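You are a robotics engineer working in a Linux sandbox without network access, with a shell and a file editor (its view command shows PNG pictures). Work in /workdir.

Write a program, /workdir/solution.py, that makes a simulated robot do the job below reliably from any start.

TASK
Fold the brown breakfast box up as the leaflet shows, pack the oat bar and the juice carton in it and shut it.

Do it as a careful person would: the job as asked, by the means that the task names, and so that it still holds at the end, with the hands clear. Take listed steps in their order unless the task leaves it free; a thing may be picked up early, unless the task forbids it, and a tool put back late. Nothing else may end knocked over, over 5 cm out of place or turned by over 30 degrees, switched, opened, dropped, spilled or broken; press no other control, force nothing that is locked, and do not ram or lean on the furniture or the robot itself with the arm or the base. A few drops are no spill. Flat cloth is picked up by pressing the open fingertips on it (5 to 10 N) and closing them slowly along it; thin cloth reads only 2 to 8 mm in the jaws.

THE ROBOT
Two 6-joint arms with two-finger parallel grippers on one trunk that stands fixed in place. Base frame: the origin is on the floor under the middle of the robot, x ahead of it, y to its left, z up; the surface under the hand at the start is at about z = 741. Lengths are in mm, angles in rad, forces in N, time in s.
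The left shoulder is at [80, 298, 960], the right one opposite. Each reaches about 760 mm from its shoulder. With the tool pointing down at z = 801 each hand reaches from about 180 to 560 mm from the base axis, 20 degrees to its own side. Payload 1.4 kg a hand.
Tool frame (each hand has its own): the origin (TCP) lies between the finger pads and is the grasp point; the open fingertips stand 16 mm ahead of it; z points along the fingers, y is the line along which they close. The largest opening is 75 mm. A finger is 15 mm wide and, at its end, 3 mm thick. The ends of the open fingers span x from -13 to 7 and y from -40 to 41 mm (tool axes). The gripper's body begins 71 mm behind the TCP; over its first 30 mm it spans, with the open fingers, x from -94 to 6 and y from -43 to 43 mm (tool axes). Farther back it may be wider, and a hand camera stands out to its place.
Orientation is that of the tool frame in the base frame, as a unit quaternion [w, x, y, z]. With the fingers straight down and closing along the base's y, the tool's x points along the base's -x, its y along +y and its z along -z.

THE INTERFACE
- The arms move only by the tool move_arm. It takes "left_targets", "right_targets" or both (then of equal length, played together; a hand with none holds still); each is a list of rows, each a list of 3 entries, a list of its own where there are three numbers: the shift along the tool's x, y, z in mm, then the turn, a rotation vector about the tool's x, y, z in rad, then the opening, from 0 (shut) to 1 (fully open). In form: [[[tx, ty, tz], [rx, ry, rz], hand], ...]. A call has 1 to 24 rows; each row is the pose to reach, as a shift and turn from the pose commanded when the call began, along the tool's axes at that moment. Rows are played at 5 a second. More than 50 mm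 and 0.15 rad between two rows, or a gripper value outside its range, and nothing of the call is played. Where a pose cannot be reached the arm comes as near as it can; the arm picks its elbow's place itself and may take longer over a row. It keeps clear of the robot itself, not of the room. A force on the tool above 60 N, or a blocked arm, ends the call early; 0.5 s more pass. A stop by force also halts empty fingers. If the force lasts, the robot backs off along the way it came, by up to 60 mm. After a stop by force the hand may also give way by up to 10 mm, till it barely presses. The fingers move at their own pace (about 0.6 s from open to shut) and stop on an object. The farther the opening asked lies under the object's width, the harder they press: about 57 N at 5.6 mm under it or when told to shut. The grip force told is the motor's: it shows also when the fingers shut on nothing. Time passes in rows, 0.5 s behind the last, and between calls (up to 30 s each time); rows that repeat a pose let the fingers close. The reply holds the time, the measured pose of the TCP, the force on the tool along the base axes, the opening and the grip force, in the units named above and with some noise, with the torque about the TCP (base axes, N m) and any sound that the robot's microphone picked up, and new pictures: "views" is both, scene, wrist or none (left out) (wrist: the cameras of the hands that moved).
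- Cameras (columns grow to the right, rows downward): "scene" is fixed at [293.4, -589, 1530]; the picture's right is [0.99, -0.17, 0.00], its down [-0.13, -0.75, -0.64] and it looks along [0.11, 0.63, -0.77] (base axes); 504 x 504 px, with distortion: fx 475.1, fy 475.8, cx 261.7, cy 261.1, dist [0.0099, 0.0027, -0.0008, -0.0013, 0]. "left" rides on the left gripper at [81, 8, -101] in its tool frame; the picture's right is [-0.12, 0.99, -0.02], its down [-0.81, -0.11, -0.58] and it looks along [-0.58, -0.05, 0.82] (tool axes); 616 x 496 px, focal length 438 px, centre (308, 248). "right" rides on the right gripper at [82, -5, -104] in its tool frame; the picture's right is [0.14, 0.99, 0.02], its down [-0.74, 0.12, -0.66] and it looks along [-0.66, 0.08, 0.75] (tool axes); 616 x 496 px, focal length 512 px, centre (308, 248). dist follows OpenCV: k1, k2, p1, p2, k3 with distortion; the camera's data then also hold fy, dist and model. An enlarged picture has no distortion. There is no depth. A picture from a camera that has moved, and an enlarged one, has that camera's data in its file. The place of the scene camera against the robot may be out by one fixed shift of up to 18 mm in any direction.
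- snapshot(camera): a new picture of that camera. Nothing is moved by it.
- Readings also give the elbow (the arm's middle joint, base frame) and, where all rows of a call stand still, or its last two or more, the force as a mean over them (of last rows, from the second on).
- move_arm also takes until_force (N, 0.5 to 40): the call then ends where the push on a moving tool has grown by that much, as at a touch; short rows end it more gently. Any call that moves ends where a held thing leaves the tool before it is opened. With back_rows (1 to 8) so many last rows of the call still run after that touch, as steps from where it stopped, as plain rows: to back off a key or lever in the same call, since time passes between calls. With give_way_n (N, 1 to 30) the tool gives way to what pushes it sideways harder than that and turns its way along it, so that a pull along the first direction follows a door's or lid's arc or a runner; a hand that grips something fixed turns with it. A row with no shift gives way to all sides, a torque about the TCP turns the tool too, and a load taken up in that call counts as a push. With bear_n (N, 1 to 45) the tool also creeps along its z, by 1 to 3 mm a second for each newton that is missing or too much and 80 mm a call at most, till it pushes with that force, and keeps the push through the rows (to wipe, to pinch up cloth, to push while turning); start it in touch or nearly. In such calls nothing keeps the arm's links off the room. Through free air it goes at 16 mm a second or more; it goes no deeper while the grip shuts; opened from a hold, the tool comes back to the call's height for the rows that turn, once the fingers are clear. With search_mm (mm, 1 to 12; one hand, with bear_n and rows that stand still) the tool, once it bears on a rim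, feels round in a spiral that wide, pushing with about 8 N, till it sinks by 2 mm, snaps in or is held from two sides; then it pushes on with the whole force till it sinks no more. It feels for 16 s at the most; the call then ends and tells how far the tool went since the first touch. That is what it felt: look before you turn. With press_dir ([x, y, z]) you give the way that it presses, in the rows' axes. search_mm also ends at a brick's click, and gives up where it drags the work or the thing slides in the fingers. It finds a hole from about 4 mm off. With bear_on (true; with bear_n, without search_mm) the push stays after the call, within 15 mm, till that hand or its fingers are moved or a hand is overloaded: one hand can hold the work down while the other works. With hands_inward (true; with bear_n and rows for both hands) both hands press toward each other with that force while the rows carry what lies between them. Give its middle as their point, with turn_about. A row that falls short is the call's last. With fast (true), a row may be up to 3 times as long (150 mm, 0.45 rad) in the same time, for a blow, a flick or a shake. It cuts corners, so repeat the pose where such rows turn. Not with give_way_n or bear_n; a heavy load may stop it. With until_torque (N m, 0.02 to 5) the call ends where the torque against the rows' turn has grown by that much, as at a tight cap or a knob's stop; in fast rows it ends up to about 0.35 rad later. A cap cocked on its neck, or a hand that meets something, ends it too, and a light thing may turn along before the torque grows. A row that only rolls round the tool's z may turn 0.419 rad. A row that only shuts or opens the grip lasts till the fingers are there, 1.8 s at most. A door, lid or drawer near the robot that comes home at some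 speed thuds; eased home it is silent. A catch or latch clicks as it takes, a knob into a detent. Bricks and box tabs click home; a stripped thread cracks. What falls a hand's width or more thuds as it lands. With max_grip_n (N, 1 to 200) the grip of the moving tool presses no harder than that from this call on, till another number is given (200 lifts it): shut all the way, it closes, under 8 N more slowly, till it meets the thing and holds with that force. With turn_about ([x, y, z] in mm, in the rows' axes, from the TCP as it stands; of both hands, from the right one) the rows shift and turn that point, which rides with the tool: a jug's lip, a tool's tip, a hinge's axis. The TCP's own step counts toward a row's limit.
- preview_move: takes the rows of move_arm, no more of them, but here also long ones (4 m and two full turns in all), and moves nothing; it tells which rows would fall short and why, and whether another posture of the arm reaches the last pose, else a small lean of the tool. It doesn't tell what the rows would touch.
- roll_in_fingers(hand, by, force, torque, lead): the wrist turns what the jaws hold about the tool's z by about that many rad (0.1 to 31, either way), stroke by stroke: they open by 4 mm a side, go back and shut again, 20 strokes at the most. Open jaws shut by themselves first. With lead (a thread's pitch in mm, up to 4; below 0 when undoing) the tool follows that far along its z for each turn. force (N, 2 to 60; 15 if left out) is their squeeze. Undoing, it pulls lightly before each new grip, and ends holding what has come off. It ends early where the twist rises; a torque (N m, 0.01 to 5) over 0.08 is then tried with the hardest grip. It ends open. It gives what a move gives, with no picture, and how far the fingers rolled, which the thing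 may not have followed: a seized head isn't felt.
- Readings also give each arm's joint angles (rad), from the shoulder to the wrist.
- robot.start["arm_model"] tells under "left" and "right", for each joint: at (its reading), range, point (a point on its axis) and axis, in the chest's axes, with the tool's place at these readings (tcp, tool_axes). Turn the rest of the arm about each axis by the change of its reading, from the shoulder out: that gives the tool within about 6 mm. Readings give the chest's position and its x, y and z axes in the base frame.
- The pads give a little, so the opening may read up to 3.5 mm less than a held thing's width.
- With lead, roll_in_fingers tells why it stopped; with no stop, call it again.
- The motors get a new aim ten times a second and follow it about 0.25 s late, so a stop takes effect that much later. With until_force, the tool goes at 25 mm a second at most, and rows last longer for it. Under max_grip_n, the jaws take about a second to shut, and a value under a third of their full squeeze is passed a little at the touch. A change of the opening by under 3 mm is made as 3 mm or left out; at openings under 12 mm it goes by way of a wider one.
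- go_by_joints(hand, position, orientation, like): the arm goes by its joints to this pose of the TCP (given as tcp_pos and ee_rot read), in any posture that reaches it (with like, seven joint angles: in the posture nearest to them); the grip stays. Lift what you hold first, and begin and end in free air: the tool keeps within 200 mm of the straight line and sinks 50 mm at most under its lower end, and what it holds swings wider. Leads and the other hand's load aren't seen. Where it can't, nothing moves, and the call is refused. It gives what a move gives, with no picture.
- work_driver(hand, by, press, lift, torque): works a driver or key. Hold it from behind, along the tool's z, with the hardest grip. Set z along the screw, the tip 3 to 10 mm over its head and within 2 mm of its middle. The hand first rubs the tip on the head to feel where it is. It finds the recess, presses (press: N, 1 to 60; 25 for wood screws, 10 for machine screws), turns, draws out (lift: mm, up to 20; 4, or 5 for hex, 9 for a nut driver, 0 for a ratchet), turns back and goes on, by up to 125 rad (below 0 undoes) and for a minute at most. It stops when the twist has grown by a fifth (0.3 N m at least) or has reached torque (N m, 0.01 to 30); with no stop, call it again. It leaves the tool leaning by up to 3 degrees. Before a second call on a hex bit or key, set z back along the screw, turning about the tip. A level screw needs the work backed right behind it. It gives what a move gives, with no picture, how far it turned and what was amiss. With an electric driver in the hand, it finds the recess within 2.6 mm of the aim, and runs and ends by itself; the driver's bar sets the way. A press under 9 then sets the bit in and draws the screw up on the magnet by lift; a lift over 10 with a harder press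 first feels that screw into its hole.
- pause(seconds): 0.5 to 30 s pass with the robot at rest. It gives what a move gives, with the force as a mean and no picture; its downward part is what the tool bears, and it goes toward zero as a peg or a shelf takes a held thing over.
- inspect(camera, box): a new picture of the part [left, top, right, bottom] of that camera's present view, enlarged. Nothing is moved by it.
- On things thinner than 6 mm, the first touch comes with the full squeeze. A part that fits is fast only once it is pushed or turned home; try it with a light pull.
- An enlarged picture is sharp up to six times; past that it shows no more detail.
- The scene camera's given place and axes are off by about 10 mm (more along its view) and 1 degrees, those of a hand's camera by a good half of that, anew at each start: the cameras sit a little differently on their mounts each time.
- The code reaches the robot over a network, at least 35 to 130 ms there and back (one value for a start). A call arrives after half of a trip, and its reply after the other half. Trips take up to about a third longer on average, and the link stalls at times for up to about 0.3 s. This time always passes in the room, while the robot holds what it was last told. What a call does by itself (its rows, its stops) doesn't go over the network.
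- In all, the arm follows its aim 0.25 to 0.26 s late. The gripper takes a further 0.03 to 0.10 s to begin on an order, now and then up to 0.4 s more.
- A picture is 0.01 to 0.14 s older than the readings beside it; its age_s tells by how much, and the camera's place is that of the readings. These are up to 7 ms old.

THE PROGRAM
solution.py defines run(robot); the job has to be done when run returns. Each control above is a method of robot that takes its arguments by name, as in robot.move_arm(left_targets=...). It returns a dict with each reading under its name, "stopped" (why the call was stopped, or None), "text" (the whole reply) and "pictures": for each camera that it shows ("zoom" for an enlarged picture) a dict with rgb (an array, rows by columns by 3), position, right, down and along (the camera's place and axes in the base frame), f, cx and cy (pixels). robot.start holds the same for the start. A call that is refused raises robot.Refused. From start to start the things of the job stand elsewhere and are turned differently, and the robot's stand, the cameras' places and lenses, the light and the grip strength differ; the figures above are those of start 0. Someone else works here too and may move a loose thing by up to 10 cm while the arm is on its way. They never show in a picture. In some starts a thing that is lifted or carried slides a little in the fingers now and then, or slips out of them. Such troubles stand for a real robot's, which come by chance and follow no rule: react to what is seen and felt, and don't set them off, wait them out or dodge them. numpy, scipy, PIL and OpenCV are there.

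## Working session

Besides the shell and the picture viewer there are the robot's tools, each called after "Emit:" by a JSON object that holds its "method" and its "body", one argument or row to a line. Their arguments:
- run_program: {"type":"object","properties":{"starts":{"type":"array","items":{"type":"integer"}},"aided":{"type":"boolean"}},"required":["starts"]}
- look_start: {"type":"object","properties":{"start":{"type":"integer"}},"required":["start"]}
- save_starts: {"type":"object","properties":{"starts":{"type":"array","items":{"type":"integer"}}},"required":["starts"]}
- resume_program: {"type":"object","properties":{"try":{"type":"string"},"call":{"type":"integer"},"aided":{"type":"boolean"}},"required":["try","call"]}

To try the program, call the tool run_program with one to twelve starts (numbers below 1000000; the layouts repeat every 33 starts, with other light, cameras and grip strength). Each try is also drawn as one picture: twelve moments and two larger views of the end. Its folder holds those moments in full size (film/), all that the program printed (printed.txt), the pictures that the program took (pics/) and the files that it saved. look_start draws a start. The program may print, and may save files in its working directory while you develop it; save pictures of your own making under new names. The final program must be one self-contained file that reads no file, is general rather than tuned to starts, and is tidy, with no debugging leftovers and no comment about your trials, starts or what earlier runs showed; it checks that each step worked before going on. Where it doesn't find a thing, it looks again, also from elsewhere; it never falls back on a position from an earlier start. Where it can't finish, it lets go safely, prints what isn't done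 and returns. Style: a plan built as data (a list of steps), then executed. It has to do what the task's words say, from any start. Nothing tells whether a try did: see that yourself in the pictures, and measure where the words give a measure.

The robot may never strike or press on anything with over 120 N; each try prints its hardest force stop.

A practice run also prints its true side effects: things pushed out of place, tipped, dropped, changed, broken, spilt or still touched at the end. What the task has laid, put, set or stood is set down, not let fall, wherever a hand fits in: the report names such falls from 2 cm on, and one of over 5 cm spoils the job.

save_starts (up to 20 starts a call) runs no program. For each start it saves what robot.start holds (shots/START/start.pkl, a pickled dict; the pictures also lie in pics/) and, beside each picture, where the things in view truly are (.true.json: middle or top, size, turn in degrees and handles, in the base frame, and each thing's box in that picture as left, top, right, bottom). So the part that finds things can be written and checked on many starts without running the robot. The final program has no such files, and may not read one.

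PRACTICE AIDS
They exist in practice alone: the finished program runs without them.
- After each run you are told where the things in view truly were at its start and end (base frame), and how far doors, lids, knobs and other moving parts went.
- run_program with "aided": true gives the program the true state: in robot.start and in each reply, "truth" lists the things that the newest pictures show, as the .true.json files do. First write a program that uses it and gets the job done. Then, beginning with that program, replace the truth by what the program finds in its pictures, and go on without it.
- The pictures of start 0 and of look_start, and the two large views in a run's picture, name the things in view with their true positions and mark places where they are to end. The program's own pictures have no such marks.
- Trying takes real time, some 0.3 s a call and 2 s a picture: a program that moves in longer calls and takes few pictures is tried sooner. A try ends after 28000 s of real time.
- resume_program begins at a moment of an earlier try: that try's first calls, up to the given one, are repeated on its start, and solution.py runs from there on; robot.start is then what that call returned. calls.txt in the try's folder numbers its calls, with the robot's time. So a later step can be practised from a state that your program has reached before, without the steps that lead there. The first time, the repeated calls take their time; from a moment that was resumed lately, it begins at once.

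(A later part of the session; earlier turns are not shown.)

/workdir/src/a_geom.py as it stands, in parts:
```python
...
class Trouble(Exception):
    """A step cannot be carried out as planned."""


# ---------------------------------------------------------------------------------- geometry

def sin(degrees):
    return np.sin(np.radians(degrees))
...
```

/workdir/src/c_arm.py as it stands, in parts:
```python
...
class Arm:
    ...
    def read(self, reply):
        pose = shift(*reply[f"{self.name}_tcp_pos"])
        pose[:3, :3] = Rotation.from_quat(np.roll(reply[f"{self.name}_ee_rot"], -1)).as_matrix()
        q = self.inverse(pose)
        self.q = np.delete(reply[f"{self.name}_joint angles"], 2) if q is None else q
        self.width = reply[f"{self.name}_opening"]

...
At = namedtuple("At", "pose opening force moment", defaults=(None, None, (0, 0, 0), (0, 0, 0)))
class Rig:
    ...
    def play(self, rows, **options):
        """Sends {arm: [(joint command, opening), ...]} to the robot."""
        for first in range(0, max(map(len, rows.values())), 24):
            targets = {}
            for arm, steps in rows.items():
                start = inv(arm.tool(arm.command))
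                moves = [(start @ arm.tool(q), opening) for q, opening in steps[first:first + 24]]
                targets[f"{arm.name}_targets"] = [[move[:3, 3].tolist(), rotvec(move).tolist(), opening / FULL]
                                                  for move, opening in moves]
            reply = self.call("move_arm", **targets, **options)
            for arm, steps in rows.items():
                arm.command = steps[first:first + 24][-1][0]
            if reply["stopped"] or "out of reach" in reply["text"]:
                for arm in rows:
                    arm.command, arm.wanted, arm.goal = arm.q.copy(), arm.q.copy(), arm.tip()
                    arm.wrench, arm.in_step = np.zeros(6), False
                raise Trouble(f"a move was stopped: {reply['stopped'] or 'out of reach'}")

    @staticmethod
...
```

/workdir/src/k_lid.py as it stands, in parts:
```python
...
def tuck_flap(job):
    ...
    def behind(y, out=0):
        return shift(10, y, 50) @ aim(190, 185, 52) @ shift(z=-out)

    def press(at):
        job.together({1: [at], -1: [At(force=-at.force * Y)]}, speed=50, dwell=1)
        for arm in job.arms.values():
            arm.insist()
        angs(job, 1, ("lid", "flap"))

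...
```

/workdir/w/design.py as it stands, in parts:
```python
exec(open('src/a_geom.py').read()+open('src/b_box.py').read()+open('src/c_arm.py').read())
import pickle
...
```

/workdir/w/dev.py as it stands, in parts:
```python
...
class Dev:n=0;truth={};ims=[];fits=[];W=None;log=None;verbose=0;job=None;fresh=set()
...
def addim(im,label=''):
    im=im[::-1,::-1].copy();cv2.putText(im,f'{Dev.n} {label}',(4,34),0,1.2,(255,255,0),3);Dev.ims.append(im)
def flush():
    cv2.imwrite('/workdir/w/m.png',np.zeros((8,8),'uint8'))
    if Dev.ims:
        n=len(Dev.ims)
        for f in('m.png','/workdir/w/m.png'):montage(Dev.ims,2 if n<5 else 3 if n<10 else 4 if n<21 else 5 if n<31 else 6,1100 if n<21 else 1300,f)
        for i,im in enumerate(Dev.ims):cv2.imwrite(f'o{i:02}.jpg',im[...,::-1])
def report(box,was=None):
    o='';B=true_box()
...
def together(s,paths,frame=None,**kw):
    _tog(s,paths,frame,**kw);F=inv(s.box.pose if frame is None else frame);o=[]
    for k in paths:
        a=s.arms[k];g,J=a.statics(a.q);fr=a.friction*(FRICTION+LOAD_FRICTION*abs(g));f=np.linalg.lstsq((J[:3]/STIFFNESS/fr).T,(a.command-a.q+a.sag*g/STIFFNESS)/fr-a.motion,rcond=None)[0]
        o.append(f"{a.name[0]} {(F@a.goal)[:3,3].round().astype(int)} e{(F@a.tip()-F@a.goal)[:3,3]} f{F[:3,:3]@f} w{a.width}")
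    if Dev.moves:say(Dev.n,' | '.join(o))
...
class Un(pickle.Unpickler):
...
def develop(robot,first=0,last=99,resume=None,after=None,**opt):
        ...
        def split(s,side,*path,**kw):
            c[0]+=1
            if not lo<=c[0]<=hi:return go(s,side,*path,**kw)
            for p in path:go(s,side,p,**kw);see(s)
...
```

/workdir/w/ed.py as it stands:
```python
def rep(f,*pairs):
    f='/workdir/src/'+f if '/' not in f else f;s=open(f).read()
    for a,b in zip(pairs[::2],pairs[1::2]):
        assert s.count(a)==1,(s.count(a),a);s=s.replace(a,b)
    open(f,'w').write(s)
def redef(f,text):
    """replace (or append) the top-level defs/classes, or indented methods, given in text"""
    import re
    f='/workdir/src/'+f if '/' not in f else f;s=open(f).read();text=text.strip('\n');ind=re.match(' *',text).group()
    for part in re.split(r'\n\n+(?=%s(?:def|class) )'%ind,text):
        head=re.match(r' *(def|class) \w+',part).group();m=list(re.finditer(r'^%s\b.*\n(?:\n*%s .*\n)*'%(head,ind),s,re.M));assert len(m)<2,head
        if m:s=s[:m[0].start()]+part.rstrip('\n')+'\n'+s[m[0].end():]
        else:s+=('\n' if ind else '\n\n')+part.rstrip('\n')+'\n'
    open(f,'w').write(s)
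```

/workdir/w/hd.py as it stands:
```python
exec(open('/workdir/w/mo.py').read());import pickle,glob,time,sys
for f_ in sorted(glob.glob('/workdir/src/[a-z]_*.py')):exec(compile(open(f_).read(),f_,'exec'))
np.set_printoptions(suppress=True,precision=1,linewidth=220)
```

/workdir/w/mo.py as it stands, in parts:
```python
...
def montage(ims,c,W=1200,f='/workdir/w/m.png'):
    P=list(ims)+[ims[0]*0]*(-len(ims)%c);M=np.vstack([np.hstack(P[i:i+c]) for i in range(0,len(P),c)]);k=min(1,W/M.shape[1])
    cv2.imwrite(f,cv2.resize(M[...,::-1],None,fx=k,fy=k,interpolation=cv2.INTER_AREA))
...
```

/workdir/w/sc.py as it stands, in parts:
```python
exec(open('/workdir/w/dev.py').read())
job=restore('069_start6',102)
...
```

```bash
cd /workdir && cat > /tmp/e.py <<'EOF'
exec(open('/workdir/w/ed.py').read())
rep('a_geom.py','''    """A step cannot be carried out as planned."""
''','''    """A step cannot be carried out as planned."""


class Slip(Trouble):
    """What was between the fingers has left them."""
''')
rep('c_arm.py','''                raise Trouble(f"a move was stopped: {reply['stopped'] or 'out of reach'}")
''','''                reason = reply["stopped"] or "a pose was out of reach"
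                raise (Slip if "held thing" in reason else Trouble)(reason)
''')
rep('k_lid.py','''        job.together({1: [at], -1: [At(force=-at.force * Y)]}, speed=50, dwell=1)
''','''        paths = {1: [at], -1: [At(behind(82), force=-at.force * Y)]}
        try:
            job.together(paths, speed=50, dwell=1)
        except Slip:  # one of the two fingers has come off the card, as it may
            job.together(paths, speed=50, dwell=1)
''')
EOF
python /tmp/e.py
```

```text
(no output)
```

Emit:
{"method": "resume_program", "body": {
  "try": "079_start6",
  "call": 399,
  "aided": true
}}

```text
start 6: the program ran to its end; ended at 1046 s after 54 calls; force stops 0; side effects: none; picture: runs/084_start6/film.png
truly, at the start (base frame, mm): brown breakfast box middle [405.0, 51.0, 734.0], turned -86.0 degrees; oat bar middle [398.0, 422.0, 742.0], turned -111.0 degrees; brown breakfast box inside top [409.0, 51.0, 735.0], turned -86.0 degrees; juice carton middle [639.0, -189.0, 748.0], turned -176.0 degrees; brown breakfast box left front ear middle [297.0, 179.0, 734.0], turned to -0.0 degrees (shut 90.0, open 0.0); brown breakfast box left outer wall middle [396.0, 194.0, 734.0], turned to 0.0 degrees (shut 90.0, open 0.0); brown breakfast box left wall top middle [393.0, 231.0, 734.0], turned to 0.0 degrees (shut 90.0, open 0.0); brown breakfast box left inner wall middle [391.0, 269.0, 734.0], turned to 0.0 degrees (shut 90.0, open 0.0); brown breakfast box front wall middle [304.0, 45.0, 734.0], turned to 0.0 degrees (shut 90.0, open 0.0); brown breakfast box left back ear middle [496.0, 192.0, 734.0], turned to 0.0 degrees (shut 90.0, open 0.0); brown breakfast box back wall middle [506.0, 57.0, 734.0], turned to -0.0 degrees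 (shut 90.0, open 0.0); brown breakfast box right inner wall middle [418.0, -167.0, 734.0], turned to 0.0 degrees (shut 90.0, open 0.0); brown breakfast box right front ear middle [314.0, -90.0, 734.0], turned to -0.0 degrees (shut 90.0, open 0.0); brown breakfast box right outer wall middle [414.0, -92.0, 734.0], turned to 0.0 degrees (shut 90.0, open 0.0); brown breakfast box right wall top middle [416.0, -130.0, 734.0], turned to 0.0 degrees (shut 90.0, open 0.0); brown breakfast box left lid wing middle [598.0, 186.0, 734.0], turned to 0.0 degrees (shut 90.0, open 0.0)
truly, at the end (base frame, mm): brown breakfast box right wall top middle [472.0, -109.0, 803.0], turned to 85.8 degrees (shut 90.0, open 0.0); brown breakfast box left wall top middle [468.0, 101.0, 803.0], turned to 85.9 degrees (shut 90.0, open 0.0); brown breakfast box right lid wing middle [472.0, -101.0, 775.0], turned to 89.1 degrees (shut 90.0, open 0.0); brown breakfast box right outer wall middle [472.0, -112.0, 769.0], turned to 89.6 degrees (shut 90.0, open 0.0); brown breakfast box right inner wall middle [472.0, -105.0, 769.0], turned to 93.6 degrees (shut 90.0, open 0.0); brown breakfast box left lid wing middle [468.0, 93.0, 775.0], turned to 89.1 degrees (shut 90.0, open 0.0); brown breakfast box left outer wall middle [468.0, 105.0, 769.0], turned to 89.6 degrees (shut 90.0, open 0.0); brown breakfast box left inner wall middle [468.0, 97.0, 769.0], turned to 93.5 degrees (shut 90.0, open 0.0); brown breakfast box lid middle [470.0, -4.0, 801.0], turned to 91.0 degrees (shut 90.0, open 0.0); brown breakfast box front wall middle [403.0, -5.0, 768.0], turned to 89.3 degrees (shut 90.0, open 0.0); brown breakfast box tuck flap middle [406.0, -5.0, 767.0], turned to 88.7 degrees (shut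 90.0, open 0.0); brown breakfast box back wall middle [536.0, -3.0, 769.0], turned to 91.1 degrees (shut 90.0, open 0.0); leaflet middle [849.0, 74.0, 865.0], turned -87.0 degrees
truly, parts that move: brown breakfast box left front ear turns from 90 (shut) to 0 (open) degrees: -0 at the start, -0 to 89.6 on the way, 89.6 at the end; brown breakfast box left outer wall turns from 90 (shut) to 0 (open) degrees: 0 at the start, 0 to 89.6 on the way, 89.6 at the end; brown breakfast box left wall top turns from 90 (shut) to 0 (open) degrees: 0 at the start, 0 to 85.9 on the way, 85.9 at the end; brown breakfast box left inner wall turns from 90 (shut) to 0 (open) degrees: 0 at the start, 0 to 93.5 on the way, 93.5 at the end; brown breakfast box front wall turns from 90 (shut) to 0 (open) degrees: 0 at the start, 0 to 89.5 on the way, 89.3 at the end; brown breakfast box left back ear turns from 90 (shut) to 0 (open) degrees: 0 at the start, 0 to 0 on the way, 0 at the end; brown breakfast box back wall turns from 90 (shut) to 0 (open) degrees: -0 at the start, -0 to 91.1 on the way, 91.1 at the end; brown breakfast box right inner wall turns from 90 (shut) to 0 (open) degrees: 0 at the start, 0 to 93.6 on the way, 93.6 at the end
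done 89s
```

```bash
cd /workdir && w/lg 415
```

```text
084_start6
415 r [0 -11 130] e[-1.4 -2. 1. ] f[0.5 4.7 -2.8] w57.8 | l [10 82 50] e[1.5 -2.2 9. ] f[-0.3 -2. 1.5] w0.0
 flap=117.3 lid=50.0
417 r [0 -20 123] e[-0.6 3.5 -0.3] f[0.5 3.9 -4.9] w45.1 | l [10 82 50] e[2.9 1.6 9.3] f[-0.3 -1.5 1.1] w0.0
 flap=119.8 lid=51.5
 !! 419 ['stopped in row 3 (right hand): the held thing left the tool; the commanded pose is now the measured one'] stopped in row 3 (right hand): the held thing left the tool; the commanded
420 r [0 -25 113] e[-0.7 3.4 -2.2] f[1.1 0.7 -4.6] w43.7 | l [10 82 50] e[-3.3 10.2 -2.1] f[1.1 -0.3 -1.4] w0.0
 flap=122.8 lid=58.6
422 r [0 -30 101] e[4.7 -4.5 -5.5] f[0.9 -0.2 -4.9] w43.7 | l [10 82 50] e[-3. 5.7 -6.8] f[1.5 0.1 -2.5] w0.0
 flap=120.9 lid=68.7
424 r [0 -33 90] e[4.3 -3.6 -4.5] f[0.8 -0.2 -4.8] w43.7 | l [10 82 50] e[-0.9 4.4 -6.3] f[1.6 -0.3 -3.4] w0.0
 flap=120.4 lid=75.1
426 r [0 -33 89] e[4. -3.5 -4.9] f[0.9 -0.6 -4. ] w44.0 | l [10 82 50] e[-0.5 4.5 -5.8] f[1.8 -0.7 -4.4] w0.0
 flap=120.4 lid=75.6
 o 428 ERR [-5.2 0.8 -0.2] -1.2 lid=45(76) flap=40(120) rwt=90(86) riw=90(94) lwt=90(86)
429 r [0 -39 88] e[4.8 0.1 -3.4] f[0.1 -1.5 -3.7] w52.7 | l [10 82 50] e[-0.7 4.1 -7. ] f[1. -0.8 -3.5] w0.0
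 flap=104.8 lid=75.4
431 r [0 -48 87] e[4.4 4.5 -1.6] f[0.1 -2.2 -1.9] w65.9 | l [10 82 50] e[-1.3 4.3 -7.2] f[0.5 -1.7 -2.7] w0.0
 flap=100.1 lid=76.6
433 r [0 -55 78] e[4.1 4.2 -3.1] f[0. -2.7 -1.9] w75.1 | l [10 82 50] e[-2.2 1.1 -6.3] f[0.1 -2.3 -1.9] w0.0
 flap=93.1 lid=86.5
435 r [0 -56 68] e[3.1 2.7 1.1] f[-0.5 -2.7 -4. ] w75.1 | l [10 82 50] e[-3.2 -1.3 -6. ] f[-0.1 -2.7 -1. ] w0.0
 flap=88.7 lid=90.9
437 r [0 -56 128] e[0.6 5.6 2.5] f[-0.4 -0.5 -0.9] w74.8 | l [-37 101 87] e[-1.7 3.1 -0.4] f[0.5 -0.3 -0.8] w0.0
 # 443 0.97/766 moved [4.5 -4.8 1.2] 1.9 ERR [-0.1 -0.5 1. ] -0.0 lid=86(91) flap=112(89) rwt=90(86) riw=90(94) lwt=90(86)
== 443: 22 press the lid shut
446 r [0 -49 71] e[2.9 -3.7 -1.8] f[-0. 0.1 -10.3] w59.7
 o 448 ERR [-0.1 -0.5 1. ] -0.0 lid=86(91) flap=112(89) rwt=90(86) riw=90(94) lwt=90(86)
449 r [0 -51 130] e[-6.6 8.4 8.2] f[0.4 -0.6 -2. ] w59.9
 # 453 0.97/771 moved [0.6 -0.4 0.3] -0.0 ERR [0.5 -0.9 1.3] -0.1 lid=86(91) flap=112(89) rwt=90(86) riw=90(94) lwt=90(86)
== 453: end
done 89s
```

View /workdir/w/m.png

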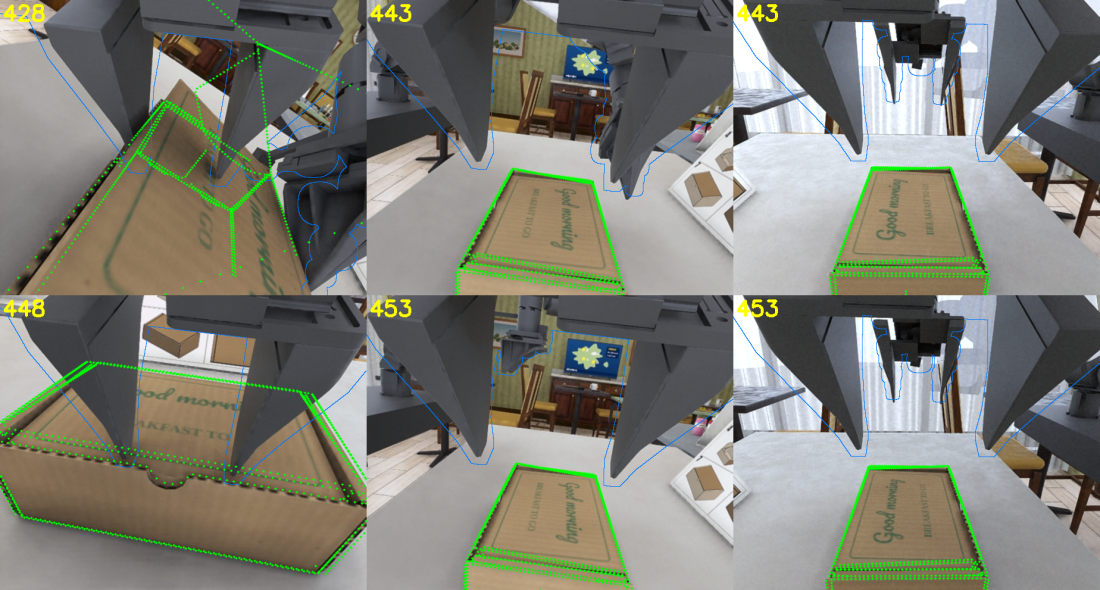

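```bash
cd /workdir && cp -r src bak/s3 && cat > /tmp/e.py <<'EOF'
exec(open('/workdir/w/ed.py').read())
rep('/workdir/w/dev.py',"Dev.ims.append(im)","Dev.ims.append(im);cv2.imwrite(f'o{Dev.n:03}_{len(Dev.ims):03}.jpg',im[...,::-1])",
"""        for i,im in enumerate(Dev.ims):cv2.imwrite(f'o{i:02}.jpg',im[...,::-1])
""","")
EOF
python /tmp/e.py; cat w/mo.py
cat > w/ov <<'EOF'
#!/usr/bin/env python
# w/ov run_start:lo-hi ... (or run_start:-k for the last k) -> w/m.png
import sys,glob,cv2,os
exec(open('/workdir/w/mo.py').read())
ims=[]
for a in sys.argv[1:]:
    r,s=a.split(':');n,_,st=r.partition('_');F=sorted(glob.glob(f'/workdir/runs/{n}_start{st or "*"}/o*.jpg'))
    if s.startswith('-'):F=F[int(s):]
    else:
        R=[(int(p.split('-')[0]),int(p.split('-')[-1])) for p in s.split(',')];F=[f for f in F if any(lo<=int(os.path.basename(f)[1:].split('_')[0])<=hi for lo,hi in R)]
    for f in F:
        im=cv2.imread(f)[...,::-1].copy();cv2.putText(im,'s'+st,(520,34),0,1.2,(255,0,0),3);ims.append(im)
n=len(ims);montage(ims,2 if n<5 else 3 if n<10 else 4 if n<21 else 5,1100 if n<21 else 1300,'/workdir/w/m.png')
EOF
chmod +x w/ov
cat > w/tl <<'EOF'
#!/bin/bash
# tail of each log of the newest run
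n=$(ls /workdir/runs | tail -1 | cut -c1-3)
for f in /workdir/runs/${RUN:-$n}*/log.txt; do echo $f | cut -d/ -f4; grep '^==' $f | awk '{printf "%s%s ",$2,$3}'; echo; grep -h 'RETRY' $f; grep -v '^\[' $f | tail -${1:-6} | sed 's/  */ /g; s/\[ /[/g' | cut -c1-190; done
EOF
chmod +x w/tl
cat > solution.py <<'EOF'
exec(open('/workdir/w/dev.py').read())
def run(robot):develop(robot,keep=1,items=1)
EOF
```

```text
import numpy as np,cv2
def montage(ims,c,W=1200,f='/workdir/w/m.png'):
    P=list(ims)+[ims[0]*0]*(-len(ims)%c);M=np.vstack([np.hstack(P[i:i+c]) for i in range(0,len(P),c)]);k=min(1,W/M.shape[1])
    cv2.imwrite(f,cv2.resize(M[...,::-1],None,fx=k,fy=k,interpolation=cv2.INTER_AREA))
def overlay(view,box,col=(0,255,0),im=None):
    if im is None:
        im=(view.raw/view.camera.white*170).clip(0,255).astype('uint8');e=cv2.morphologyEx(view.hidden.astype('uint8'),cv2.MORPH_GRADIENT,np.ones((2,2)));im[e>0]=(0,120,255)
    if box is not None:
        P=box.panels();pts,_,pan,rim=Fit.landmarks(P,view.pose[:3,3]);uv,d=view.project(pts);ok=(d>30)&(abs(uv).max(1)<1000)
        ok[ok]=ray_lengths(P,view.pose[:3,3],view.rays(uv[ok])).min(1)>d[ok]-6
        for p in uv[ok]:cv2.circle(im,np.round(p*16).astype(int),22,col,-1,cv2.LINE_AA,4)
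    return im
```

Emit:
{"method": "run_program", "body": {
  "starts": [0,1,2,3],
  "aided": true
}}

```text
start 0: the program ran to its end; ended at 649 s after 251 calls; force stops 0; side effects: togo juice broken; togo back is still touched; togo left back ear is still touched; togo right inner is still touched; picture: runs/085_start0/film.png
truly, at the start (base frame, mm): brown breakfast box middle [417.0, 68.0, 742.0], turned -146.0 degrees; oat bar middle [366.0, -306.0, 750.0], turned 132.0 degrees; brown breakfast box inside top [420.0, 65.0, 744.0], turned -146.0 degrees; juice carton middle [366.0, 344.0, 756.0], turned 84.0 degrees; brown breakfast box right back ear middle [361.0, -90.0, 742.0], turned to 0.0 degrees (shut 90.0, open 0.0); brown breakfast box right outer wall middle [299.0, -11.0, 742.0], turned to 0.0 degrees (shut 90.0, open 0.0); brown breakfast box right wall top middle [267.0, -32.0, 742.0], turned to 0.0 degrees (shut 90.0, open 0.0); brown breakfast box right inner wall middle [236.0, -53.0, 742.0], turned to 0.0 degrees (shut 90.0, open 0.0); brown breakfast box front wall middle [361.0, 152.0, 742.0], turned to 0.0 degrees (shut 90.0, open 0.0); brown breakfast box left front ear middle [474.0, 226.0, 742.0], turned to -0.0 degrees (shut 90.0, open 0.0); brown breakfast box right lid wing middle [427.0, -168.0, 742.0], turned to 0.0 degrees (shut 90.0, open 0.0); brown breakfast box back wall middle [474.0, -16.0, 742.0], turned to -0.0 degrees (shut 90.0, open 0.0); brown breakfast box right front ear middle [250.0, 76.0, 742.0], turned to -0.0 degrees (shut 90.0, open 0.0); brown breakfast box left outer wall middle [536.0, 148.0, 742.0], turned to 0.0 degrees (shut 90.0, open 0.0); brown breakfast box lid middle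 [529.0, -99.0, 742.0], turned to 0.0 degrees (shut 90.0, open 0.0); brown breakfast box left wall top middle [568.0, 169.0, 742.0], turned to 0.0 degrees (shut 90.0, open 0.0)
truly, at the end (base frame, mm): brown breakfast box middle [484.0, -5.0, 742.0], turned -84.0 degrees; oat bar middle [582.0, -361.0, 750.0], turned 178.0 degrees; brown breakfast box inside top [488.0, -5.0, 744.0], turned -84.0 degrees; juice carton middle [589.0, 327.0, 756.0], turned 93.0 degrees; brown breakfast box left back ear middle [536.0, 136.0, 775.0], turned to -1.0 degrees (shut 90.0, open 0.0); brown breakfast box right inner wall middle [494.0, -110.0, 811.0], turned to 21.9 degrees (shut 90.0, open 0.0); brown breakfast box right lid wing middle [559.0, -121.0, 877.0], turned to 1.2 degrees (shut 90.0, open 0.0); brown breakfast box right wall top middle [498.0, -146.0, 803.0], turned to 89.5 degrees (shut 90.0, open 0.0); brown breakfast box right back ear middle [530.0, -107.0, 774.0], turned to 88.9 degrees (shut 90.0, open 0.0); brown breakfast box right outer wall middle [496.0, -131.0, 772.0], turned to 58.5 degrees (shut 90.0, open 0.0); brown breakfast box left lid wing middle [534.0, 123.0, 877.0], turned to 1.4 degrees (shut 90.0, open 0.0); brown breakfast box left outer wall middle [470.0, 137.0, 742.0], turned to 0.4 degrees (shut 90.0, open 0.0); brown breakfast box right front ear middle [443.0, -99.0, 781.0], turned to 121.7 degrees (shut 90.0, open 0.0); brown breakfast box back wall middle [549.0, 1.0, 777.0], turned to 92.0 degrees (shut 90.0, open 0.0); brown breakfast box left wall top middle [466.0, 175.0, 743.0], turned to 1.2 degrees (shut 90.0, open 0.0); brown breakfast box lid middle [547.0, 1.0, 876.0], turned to -1.4 degrees (shut 90.0, open 0.0)
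truly, parts that move: brown breakfast box right back ear turns from 90 (shut) to 0 (open) degrees: 0 at the start, 0 to 130.7 on the way, 88.9 at the end; brown breakfast box right outer wall turns from 90 (shut) to 0 (open) degrees: 0 at the start, -2 to 75.4 on the way, 58.5 at the end; brown breakfast box right wall top turns from 90 (shut) to 0 (open) degrees: 0 at the start, -6.6 to 89.5 on the way, 89.5 at the end; brown breakfast box right inner wall turns from 90 (shut) to 0 (open) degrees: 0 at the start, -8.4 to 21.9 on the way, 21.9 at the end; brown breakfast box front wall turns from 90 (shut) to 0 (open) degrees: 0 at the start, -1.6 to 147.9 on the way, 72.4 at the end; brown breakfast box left front ear turns from 90 (shut) to 0 (open) degrees: -0 at the start, -24.5 to 1.3 on the way, -7.5 at the end; brown breakfast box right lid wing turns from 90 (shut) to 0 (open) degrees: 0 at the start, 0 to 1.4 on the way, 1.2 at the end; brown breakfast box back wall turns from 90 (shut) to 0 (open) degrees: -0 at the start, -0 to 97.9 on the way, 92 at the end
TROUBLE 251 the inner wall does not roll in ['roll_side_wall:64']

start 1: the program ran to its end; ended at 780 s after 305 calls; force stops 0; side effects: togo juice broken; togo right side is still touched; togo right inner is still touched; togo left side is still touched; togo left inner is still touched; picture: runs/085_start1/film.png
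truly, at the start (base frame, mm): brown breakfast box middle [406.0, 180.0, 744.0], turned -158.0 degrees; oat bar middle [510.0, 419.0, 751.0], turned -18.0 degrees; brown breakfast box inside top [408.0, 176.0, 746.0], turned -158.0 degrees; juice carton middle [273.0, -47.0, 758.0], turned -89.0 degrees; brown breakfast box right lid wing middle [367.0, -53.0, 744.0], turned to 0.0 degrees (shut 90.0, open 0.0); brown breakfast box right front ear middle [244.0, 222.0, 744.0], turned to -0.0 degrees (shut 90.0, open 0.0); brown breakfast box tuck flap middle [517.0, -95.0, 744.0], turned to -0.0 degrees (shut 90.0, open 0.0); brown breakfast box front wall middle [369.0, 273.0, 744.0], turned to 0.0 degrees (shut 90.0, open 0.0); brown breakfast box lid middle [481.0, -6.0, 744.0], turned to 0.0 degrees (shut 90.0, open 0.0)
truly, at the end (base frame, mm): brown breakfast box middle [428.0, -3.0, 744.0], turned -90.0 degrees; oat bar middle [584.0, 335.0, 751.0], turned 4.0 degrees; brown breakfast box inside top [432.0, -3.0, 746.0], turned -90.0 degrees; juice carton middle [584.0, -336.0, 758.0], turned -93.0 degrees; brown breakfast box left inner wall middle [429.0, 96.0, 782.0], turned to 104.9 degrees (shut 90.0, open 0.0); brown breakfast box left outer wall middle [429.0, 105.0, 779.0], turned to 90.0 degrees (shut 90.0, open 0.0); brown breakfast box right front ear middle [390.0, -108.0, 778.0], turned to 90.0 degrees (shut 90.0, open 0.0); brown breakfast box right inner wall middle [428.0, -105.0, 780.0], turned to 93.7 degrees (shut 90.0, open 0.0); brown breakfast box right outer wall middle [428.0, -111.0, 779.0], turned to 90.3 degrees (shut 90.0, open 0.0); brown breakfast box left back ear middle [466.0, 102.0, 778.0], turned to 89.6 degrees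 (shut 90.0, open 0.0); brown breakfast box right wall top middle [428.0, -108.0, 813.0], turned to 86.7 degrees (shut 90.0, open 0.0); brown breakfast box left wall top middle [429.0, 102.0, 815.0], turned to 70.1 degrees (shut 90.0, open 0.0); brown breakfast box left front ear middle [391.0, 102.0, 778.0], turned to 89.6 degrees (shut 90.0, open 0.0); brown breakfast box left lid wing middle [497.0, 119.0, 879.0], turned to 0.0 degrees (shut 90.0, open 0.0); brown breakfast box back wall middle [495.0, -4.0, 779.0], turned to 89.2 degrees (shut 90.0, open 0.0); brown breakfast box front wall middle [361.0, -3.0, 779.0], turned to 88.2 degrees (shut 90.0, open 0.0)
truly, parts that move: brown breakfast box right lid wing turns from 90 (shut) to 0 (open) degrees: 0 at the start, -1.5 to 0 on the way, -1.4 at the end; brown breakfast box right front ear turns from 90 (shut) to 0 (open) degrees: -0 at the start, -43.6 to 127 on the way, 90 at the end; brown breakfast box tuck flap turns from 90 (shut) to 0 (open) degrees: -0 at the start, -0 to -0 on the way, 0 at the end; brown breakfast box front wall turns from 90 (shut) to 0 (open) degrees: 0 at the start, -0.7 to 153 on the way, 88.2 at the end; brown breakfast box lid turns from 90 (shut) to 0 (open) degrees: 0 at the start, -0.2 to 0 on the way, -0.1 at the end; brown breakfast box left front ear turns from 90 (shut) to 0 (open) degrees: -0 at the start, -43.5 to 147.5 on the way, 89.6 at the end; brown breakfast box right outer wall turns from 90 (shut) to 0 (open) degrees: -0 at the start, -0.7 to 90.4 on the way, 90.3 at the end; brown breakfast box right wall top turns from 90 (shut) to 0 (open) degrees: -0 at the start, -0 to 97.8 on the way, 86.7 at the end
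TROUBLE 305 stopped in row 5 (left hand): the held thing left the tool; the commanded pose is now the measured one ['roll_side_wall:65', 'go:47', 'together:51']

start 2: the program ran to its end; ended at 316 s after 135 calls; force stops 0; side effects: togo right side is still touched; togo left inner is still touched; picture: runs/085_start2/film.png
truly, at the start (base frame, mm): brown breakfast box middle [425.0, 88.0, 751.0], turned -68.0 degrees; oat bar middle [495.0, 384.0, 758.0], turned -23.0 degrees; brown breakfast box inside top [429.0, 89.0, 752.0], turned -68.0 degrees; juice carton middle [586.0, -228.0, 763.0], turned -35.0 degrees; brown breakfast box left inner wall middle [345.0, 290.0, 751.0], turned to 0.0 degrees (shut 90.0, open 0.0); brown breakfast box left wall top middle [359.0, 256.0, 751.0], turned to 0.0 degrees (shut 90.0, open 0.0); brown breakfast box left outer wall middle [373.0, 221.0, 751.0], turned to 0.0 degrees (shut 90.0, open 0.0); brown breakfast box left front ear middle [283.0, 176.0, 751.0], turned to -0.0 degrees (shut 90.0, open 0.0); brown breakfast box left back ear middle [468.0, 250.0, 751.0], turned to 0.0 degrees (shut 90.0, open 0.0); brown breakfast box right front ear middle [382.0, -75.0, 751.0], turned to -0.0 degrees (shut 90.0, open 0.0)
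truly, at the end (base frame, mm): brown breakfast box middle [322.0, -23.0, 751.0], turned -92.0 degrees; oat bar middle [502.0, 369.0, 758.0], turned 8.0 degrees; brown breakfast box inside top [326.0, -23.0, 752.0], turned -92.0 degrees; brown breakfast box left inner wall middle [331.0, 195.0, 751.0], turned to 0.0 degrees (shut 90.0, open 0.0); brown breakfast box left wall top middle [329.0, 158.0, 751.0], turned to -0.0 degrees (shut 90.0, open 0.0); brown breakfast box right front ear middle [216.0, -153.0, 751.0], turned to 0.0 degrees (shut 90.0, open 0.0); brown breakfast box right outer wall middle [315.0, -166.0, 751.0], turned to -0.0 degrees (shut 90.0, open 0.0); brown breakfast box left outer wall middle [328.0, 120.0, 751.0], turned to 0.0 degrees (shut 90.0, open 0.0); brown breakfast box right wall top middle [314.0, -203.0, 751.0], turned to 0.1 degrees (shut 90.0, open 0.0); brown breakfast box right inner wall middle [312.0, -241.0, 751.0], turned to -0.0 degrees (shut 90.0, open 0.0); brown breakfast box left back ear middle [427.0, 108.0, 751.0], turned to 0.0 degrees (shut 90.0, open 0.0); brown breakfast box right back ear middle [415.0, -162.0, 751.0], turned to 0.0 degrees (shut 90.0, open 0.0); brown breakfast box front wall middle [221.0, -18.0, 751.0], turned to 0.0 degrees (shut 90.0, open 0.0); brown breakfast box back wall middle [423.0, -27.0, 751.0], turned to -0.0 degrees (shut 90.0, open 0.0); brown breakfast box left lid wing middle [528.0, 92.0, 751.0], turned to 0.0 degrees (shut 90.0, open 0.0); brown breakfast box right lid wing middle [518.0, -154.0, 751.0], turned to 0.0 degrees (shut 90.0, open 0.0)
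truly, parts that move: brown breakfast box left inner wall turns from 90 (shut) to 0 (open) degrees: 0 at the start, 0 to 0 on the way, 0 at the end; brown breakfast box left wall top turns from 90 (shut) to 0 (open) degrees: 0 at the start, 0 to 0 on the way, -0 at the end; brown breakfast box left outer wall turns from 90 (shut) to 0 (open) degrees: 0 at the start, 0 to 0 on the way, 0 at the end; brown breakfast box left front ear turns from 90 (shut) to 0 (open) degrees: -0 at the start, -0 to -0 on the way, 0 at the end; brown breakfast box left back ear turns from 90 (shut) to 0 (open) degrees: 0 at the start, 0 to 0 on the way, 0 at the end; brown breakfast box right front ear turns from 90 (shut) to 0 (open) degrees: -0 at the start, -0 to -0 on the way, 0 at the end; brown breakfast box left lid wing turns from 90 (shut) to 0 (open) degrees: 0 at the start, 0 to 0 on the way, 0 at the end; brown breakfast box front wall turns from 90 (shut) to 0 (open) degrees: 0 at the start, 0 to 0 on the way, 0 at the end
TROUBLE 135 a pose was out of reach ['square_blank:202', 'together:51', 'move:292']

start 3: the program ran to its end; ended at 626 s after 241 calls; force stops 0; side effects: togo juice broken; togo back is still touched; togo left back ear is still touched; togo right side is still touched; togo right inner is still touched; picture: runs/085_start3/film.png
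truly, at the start (base frame, mm): brown breakfast box middle [419.0, 154.0, 743.0], turned -139.0 degrees; oat bar middle [500.0, 467.0, 750.0], turned 9.0 degrees; brown breakfast box inside top [421.0, 151.0, 744.0], turned -139.0 degrees; juice carton middle [577.0, -194.0, 758.0], turned -145.0 degrees; brown breakfast box left front ear middle [455.0, 318.0, 743.0], turned to -0.0 degrees (shut 90.0, open 0.0); brown breakfast box front wall middle [353.0, 230.0, 743.0], turned to 0.0 degrees (shut 90.0, open 0.0); brown breakfast box right lid wing middle [458.0, -79.0, 743.0], turned to 0.0 degrees (shut 90.0, open 0.0); brown breakfast box right front ear middle [251.0, 140.0, 743.0], turned to -0.0 degrees (shut 90.0, open 0.0); brown breakfast box right back ear middle [382.0, -10.0, 743.0], turned to 0.0 degrees (shut 90.0, open 0.0)
truly, at the end (base frame, mm): brown breakfast box middle [473.0, -12.0, 743.0], turned -86.0 degrees; oat bar middle [590.0, 328.0, 750.0], turned 3.0 degrees; brown breakfast box inside top [477.0, -11.0, 744.0], turned -86.0 degrees; juice carton middle [579.0, -339.0, 758.0], turned -94.0 degrees; brown breakfast box right inner wall middle [480.0, -110.0, 780.0], turned to 103.2 degrees (shut 90.0, open 0.0); brown breakfast box right outer wall middle [481.0, -120.0, 778.0], turned to 89.6 degrees (shut 90.0, open 0.0); brown breakfast box right back ear middle [517.0, -114.0, 776.0], turned to 89.6 degrees (shut 90.0, open 0.0); brown breakfast box right wall top middle [481.0, -117.0, 813.0], turned to 71.2 degrees (shut 90.0, open 0.0); brown breakfast box left back ear middle [528.0, 128.0, 776.0], turned to -0.8 degrees (shut 90.0, open 0.0); brown breakfast box right front ear middle [442.0, -119.0, 778.0], turned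 to 89.6 degrees (shut 90.0, open 0.0); brown breakfast box left lid wing middle [527.0, 116.0, 878.0], turned to 0.0 degrees (shut 90.0, open 0.0); brown breakfast box left outer wall middle [462.0, 131.0, 743.0], turned to 0.5 degrees (shut 90.0, open 0.0); brown breakfast box back wall middle [538.0, -6.0, 778.0], turned to 91.1 degrees (shut 90.0, open 0.0); brown breakfast box right lid wing middle [547.0, -129.0, 878.0], turned to -1.4 degrees (shut 90.0, open 0.0); brown breakfast box left wall top middle [459.0, 169.0, 744.0], turned to 1.2 degrees (shut 90.0, open 0.0); brown breakfast box lid middle [537.0, -7.0, 877.0], turned to -0.1 degrees (shut 90.0, open 0.0)
truly, parts that move: brown breakfast box left front ear turns from 90 (shut) to 0 (open) degrees: -0 at the start, -40.8 to 1.3 on the way, -14.1 at the end; brown breakfast box front wall turns from 90 (shut) to 0 (open) degrees: 0 at the start, -1.2 to 152.3 on the way, 84.6 at the end; brown breakfast box right lid wing turns from 90 (shut) to 0 (open) degrees: 0 at the start, -1.4 to 0 on the way, -1.4 at the end; brown breakfast box right front ear turns from 90 (shut) to 0 (open) degrees: -0 at the start, -41 to 127.9 on the way, 89.6 at the end; brown breakfast box right back ear turns from 90 (shut) to 0 (open) degrees: 0 at the start, 0 to 135.1 on the way, 89.6 at the end; brown breakfast box left outer wall turns from 90 (shut) to 0 (open) degrees: 0 at the start, -1.2 to 2.1 on the way, 0.5 at the end; brown breakfast box left wall top turns from 90 (shut) to 0 (open) degrees: 0 at the start, 0 to 4.6 on the way, 1.2 at the end; brown breakfast box left inner wall turns from 90 (shut) to 0 (open) degrees: 0 at the start, 0 to 2.1 on the way, 1.3 at the end
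TROUBLE 241 stopped in row 5 (right hand): the held thing left the tool; the commanded pose is now the measured one ['roll_side_wall:65', 'go:47', 'together:51']
```

```bash
cd /workdir; w/tl 8; df -h /workdir | tail -1
```

```text
085_start0
0:0 83:1 101:2 120:3 174:4 179:5 184:6 213:7 222:8 231:9 238:10 245:11 
 # 245 0.96/219 moved [-0. 0. 0.2] -0.3 ERR [-0.1 -0.5 0.3] 0.1 fw=105(70) rfe=83(80) lfe=-15(-10)
== 245: 11 roll the right side wall over its ears
247 l [-96 63 58] e[-2.7 2.3 5.4] f[0.4 -0.6 -0.6] w2.4 | r [268 0 10] e[-1.7 -7.7 -7. ] f[0.2 1.2 0.9] w0.0
248 r [232 0 10] e[-1. -2.2 -0.2] f[0. 0.8 0.1] w0.0
249 l [-88 63 56] e[-3. 0.4 -0.8] f[0.4 -0.7 -6.7] w2.4 | r [225 0 30] e[2.3 -1.1 -4.4] f[-0.4 0.5 1. ] w0.0
250 r [100 15 117] e[30.7 8.3 -12. ] f[-10.5 3.9 -2.8] w0.0
251 r [97 15 26] e[-1.4 44.3 49.2] f[-1.5 -1.9 -8.1] w51.4
TROUBLE 251 the inner wall does not roll in ['roll_side_wall:64']
085_start1
0:0 82:1 106:2 152:3 172:4 190:5 195:6 224:7 233:8 242:9 250:10 257:11 270:12 283:13 291:14 298:15 
== 298: 15 roll the left side wall over its ears
300 r [103 -12 36] e[2. -1.3 -1.4] f[0.1 -0.4 1.1] w8.8 | l [-268 0 10] e[0.1 -6.4 -6. ] f[0.6 2. 0.3] w0.0
301 l [-232 0 10] e[0.9 -2.4 -0.2] f[-0.3 0.6 0.6] w0.0
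302 r [98 -12 35] e[0.8 -0.4 -1.3] f[0.5 -2. -2.4] w8.8 | l [-225 0 30] e[-2.4 0.5 -2.2] f[0.4 0.2 1. ] w0.0
303 l [-100 15 117] e[1. 0.9 1.5] f[1.5 0.4 -0.7] w0.0
304 l [-97 15 26] e[4.9 1.9 1.2] f[-0.8 -0.7 -1.2] w49.3
 !! 305 ['stopped in row 5 (left hand): the held thing left the tool; the commanded pose is now the measured one'] stopped in row 5 (left hand): the held thing left the tool; the commanded p
TROUBLE 305 stopped in row 5 (left hand): the held thing left the tool; the commanded pose is now the measured one ['roll_side_wall:65', 'go:47', 'together:51']
085_start2
0:0 83:1 103:2 127:3 
120 r [587 -335 773] e[-0.3 0.3 1.2] f[-0.8 -0. 3.3] w48.5
121 r [587 -335 761] e[-2.2 -0.2 -1.2] f[-0.3 0. 1.4] w48.8
122 r [574 -334 809] e[0.3 -0.7 -0.2] f[-0.9 0.2 2. ] w74.7
 i 126 juice carton 0.6 [584.5 -335.3] -4 [82.6 48. 30.6] ERR [2.6 1.7 1.8] -0 true size [50.0, 85.0, 29.0]
== 127: 3 square the blank
 # 131 0.96/402 moved [-0. -0.4 0. ] -0.1 ERR [-0.1 -0.2 0. ] 0.1
 !! 135 ["right hand out of reach, approached as far as the arm can: row 4 (row 4: the arm would meet the robot's body; short by 4.0 mm and 0.0 rad)"] 
TROUBLE 135 a pose was out of reach ['square_blank:202', 'together:51', 'move:292']
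085_start3
0:0 81:1 100:2 118:3 144:4 168:5 173:6 201:7 210:8 219:9 227:10 234:11 
== 234: 11 roll the right side wall over its ears
236 l [-97 66 58] e[-0.9 2. 3.3] f[1. 1. -0.2] w2.3 | r [268 0 10] e[-1.6 -8.9 -6.9] f[-0. 1.6 0.7] w0.0
237 r [232 0 10] e[-0.9 -1.7 0.6] f[-0.1 1.1 -0.2] w0.0
238 l [-89 66 56] e[-2.3 1.7 -1.3] f[1.1 0.3 -6.6] w2.3 | r [225 0 30] e[2.6 0.2 -4.8] f[-0.3 -0.1 1. ] w0.0
239 r [100 15 117] e[-3.3 -3.4 1.8] f[-0.7 0.2 -0.3] w0.0
240 r [97 15 26] e[-4.6 -2.1 -0.1] f[0.7 0.6 -2.2] w49.2
 !! 241 ['stopped in row 5 (right hand): the held thing left the tool; the commanded pose is now the measured one'] stopped in row 5 (right hand): the held thing left the tool; the commanded
TROUBLE 241 stopped in row 5 (right hand): the held thing left the tool; the commanded pose is now the measured one ['roll_side_wall:65', 'go:47', 'together:51']
/dev/vda        252G  3.5G   78G   5% /
```

```bash
cd /workdir && grep -h 'out of reach' runs/*/log.txt | grep '!!' | sed 's/.*can: //' | cut -c1-110 | tail -8; for s in 0 1 3; do sed -n '/ 7 raise/,/ 11 roll/p' runs/085_start$s/log.txt | sed 's/  */ /g; s/\[ /[/g' | grep -v '^[0-9]' | cut -c1-150; done;  sed -n '/ 8 crease/,/ 11 roll/p' runs/085_start0/log.txt | sed 's/  */ /g; s/\[ /[/g' | grep '^[0-9]'; w/ov 085_0:222-245 085_3:227-234
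```

```text
row 2 (row 2: the arm would meet the robot's body; short by 4.0 mm and 0.07 rad)"] 
row 1 (row 1: the arm would meet the robot's body; short by 6.0 mm and 0.052 rad)"] 
row 2 (row 2: the arm would meet the robot's body; short by 5.0 mm and 0.07 rad)"] 
row 2 (row 2: the arm would meet the robot's body; short by 3.0 mm and 0.017 rad)"] 
row 15 (row 15: the arm would meet the robot's body; short by 3.0 mm and 0.035 rad)"] 
row 18 (row 18: the arm would meet the robot's body; short by 12.0 mm and 0.0 rad)"] 
row 20 (row 20: the arm would meet the other arm; short by 4.0 mm and 0.035 rad)'] 
row 4 (row 4: the arm would meet the robot's body; short by 4.0 mm and 0.0 rad)"] 
== 213: 7 raise the front wall
 # 222 0.99/131 moved [-3.7 2.6 0.7] -0.9 ERR [0.8 0.3 -0.2] 0.1 fw=50(51) rfe=6(6)
== 222: 8 crease the front wall
 # 231 0.97/214 moved [1.2 6.9 -0. ] 0.6 ERR [0.5 -1.2 -0.3] 0.2 fw=103(88) bw=90(96) rfe=-22(-3) lfe=-15(-10)
== 231: 9 fold the right back ear in
 # 238 0.96/219 moved [-1.1 -5.5 0.4] 0.2 ERR [-0.5 -0.5 -0.9] 0.6 t1 fw=104(88) rfe=-22(-3) rbe=83 lfe=-15(-10)
== 238: 10 fold the right front ear in
 # 245 0.96/219 moved [-0. 0. 0.2] -0.3 ERR [-0.1 -0.5 0.3] 0.1 fw=105(70) rfe=83(80) lfe=-15(-10)
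== 245: 11 roll the right side wall over its ears
== 224: 7 raise the front wall
 # 233 0.95/227 moved [-2.2 0.8 0.3] -0.6 ERR [0.3 -2.8 -0.7] -0.3 fw=50(50) rfe=7(6)
== 233: 8 crease the front wall
 # 242 0.95/291 moved [1.9 7.5 -0.1] 0.7 ERR [1.1 -1.9 0.2] 0.0 fw=108(91) rfe=-22(-16) lfe=-31(-20)
== 242: 9 fold the right back ear in
 # 250 0.95/226 moved [-0.1 -3. 0.8] 0.3 ERR [1.5 -1.5 -1. ] 0.1 t1 fw=107(90) rfe=-22(-16) rbe=83(83) lfe=-31(-20)
== 250: 10 fold the right front ear in
 # 257 0.97/226 moved [-5.1 -0.5 0. ] -0.3 ERR [0.9 -1.4 1. ] -0.4 fw=108(75) rfe=83(75) lfe=-31(-17)
== 257: 11 roll the right side wall over its ears
== 201: 7 raise the front wall
 # 210 0.99/114 moved [-0.6 0.9 0.6] -0.6 ERR [0.8 -1. -0.2] 0.3 t1 fw=51(50) rfe=0(8)
== 210: 8 crease the front wall
 # 219 0.97/194 moved [-0.8 7.2 -0. ] 0.5 ERR [-0.2 -0. 0.8] 0.4 fw=120(90) bw=91(95) rfe=-40(-14) lfe=-36(-19)
== 219: 9 fold the right back ear in
 # 227 0.95/208 moved [-4.4 -2.5 0.3] 0.3 ERR [-1.4 0.2 -1. ] 0.7 t1 fw=121(90) rfe=-40(-14) rbe=83 lfe=-36(-19)
== 227: 10 fold the right front ear in
 # 234 0.97/207 moved [5.3 -2.6 0.4] -0.7 ERR [0.3 -1. 1.5] 0.2 fw=119(73) rfe=83(76) lfe=-36(-14)
== 234: 11 roll the right side wall over its ears
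224 r [-35 -130 25] e[3.3 -3.9 -3.1] f[-0.4 0.6 0.2] w0.0
225 r [-35 -27 41] e[1.1 -2.8 -1.6] f[0.1 3.7 -4.2] w0.0 | l [-90 64 57] e[-1.1 2.7 1.4] f[-0.1 -1.8 -1. ] w2.4
226 r [-35 -15 23] e[-3.6 6.8 13.9] f[-0.7 11. -19. ] w0.0 | l [-90 64 57] e[-8.4 15.9 -1.8] f[0.4 -5.7 0. ] w2.4
228 r [-35 -46 54] e[-0. 13.6 0.6] f[0.1 1.9 0.2] w0.0 | l [-90 64 57] e[-1.1 6.7 -1.3] f[-0.8 -3.4 0.9] w2.4
229 r [-35 -110 120] e[-1. 0.7 2.1] f[0.2 -0.2 -0.4] w0.0 | l [-90 64 57] e[-1.1 5.7 -1.1] f[-1. -0.7 1. ] w2.4
233 r [151 77 21] e[-4.8 -5.8 -1.5] f[1.3 0.9 1.5] w0.0
234 r [68 38 22] e[9.7 -6.4 -8.8] f[-4.3 4.6 -6.3] w0.0
236 r [180 30 87] e[1.7 3.7 0.8] f[-0.4 -0.7 -0.4] w0.0
240 r [132 -108 32] e[3.1 -9. -4.7] f[-0.9 1.6 -2. ] w0.0
241 r [68 -34 14] e[5. 3.2 -3.5] f[-0.8 -0.6 1.1] w0.0
243 r [180 -27 77] e[0.6 5. 2.3] f[0.4 -1. 0.5] w0.0
```

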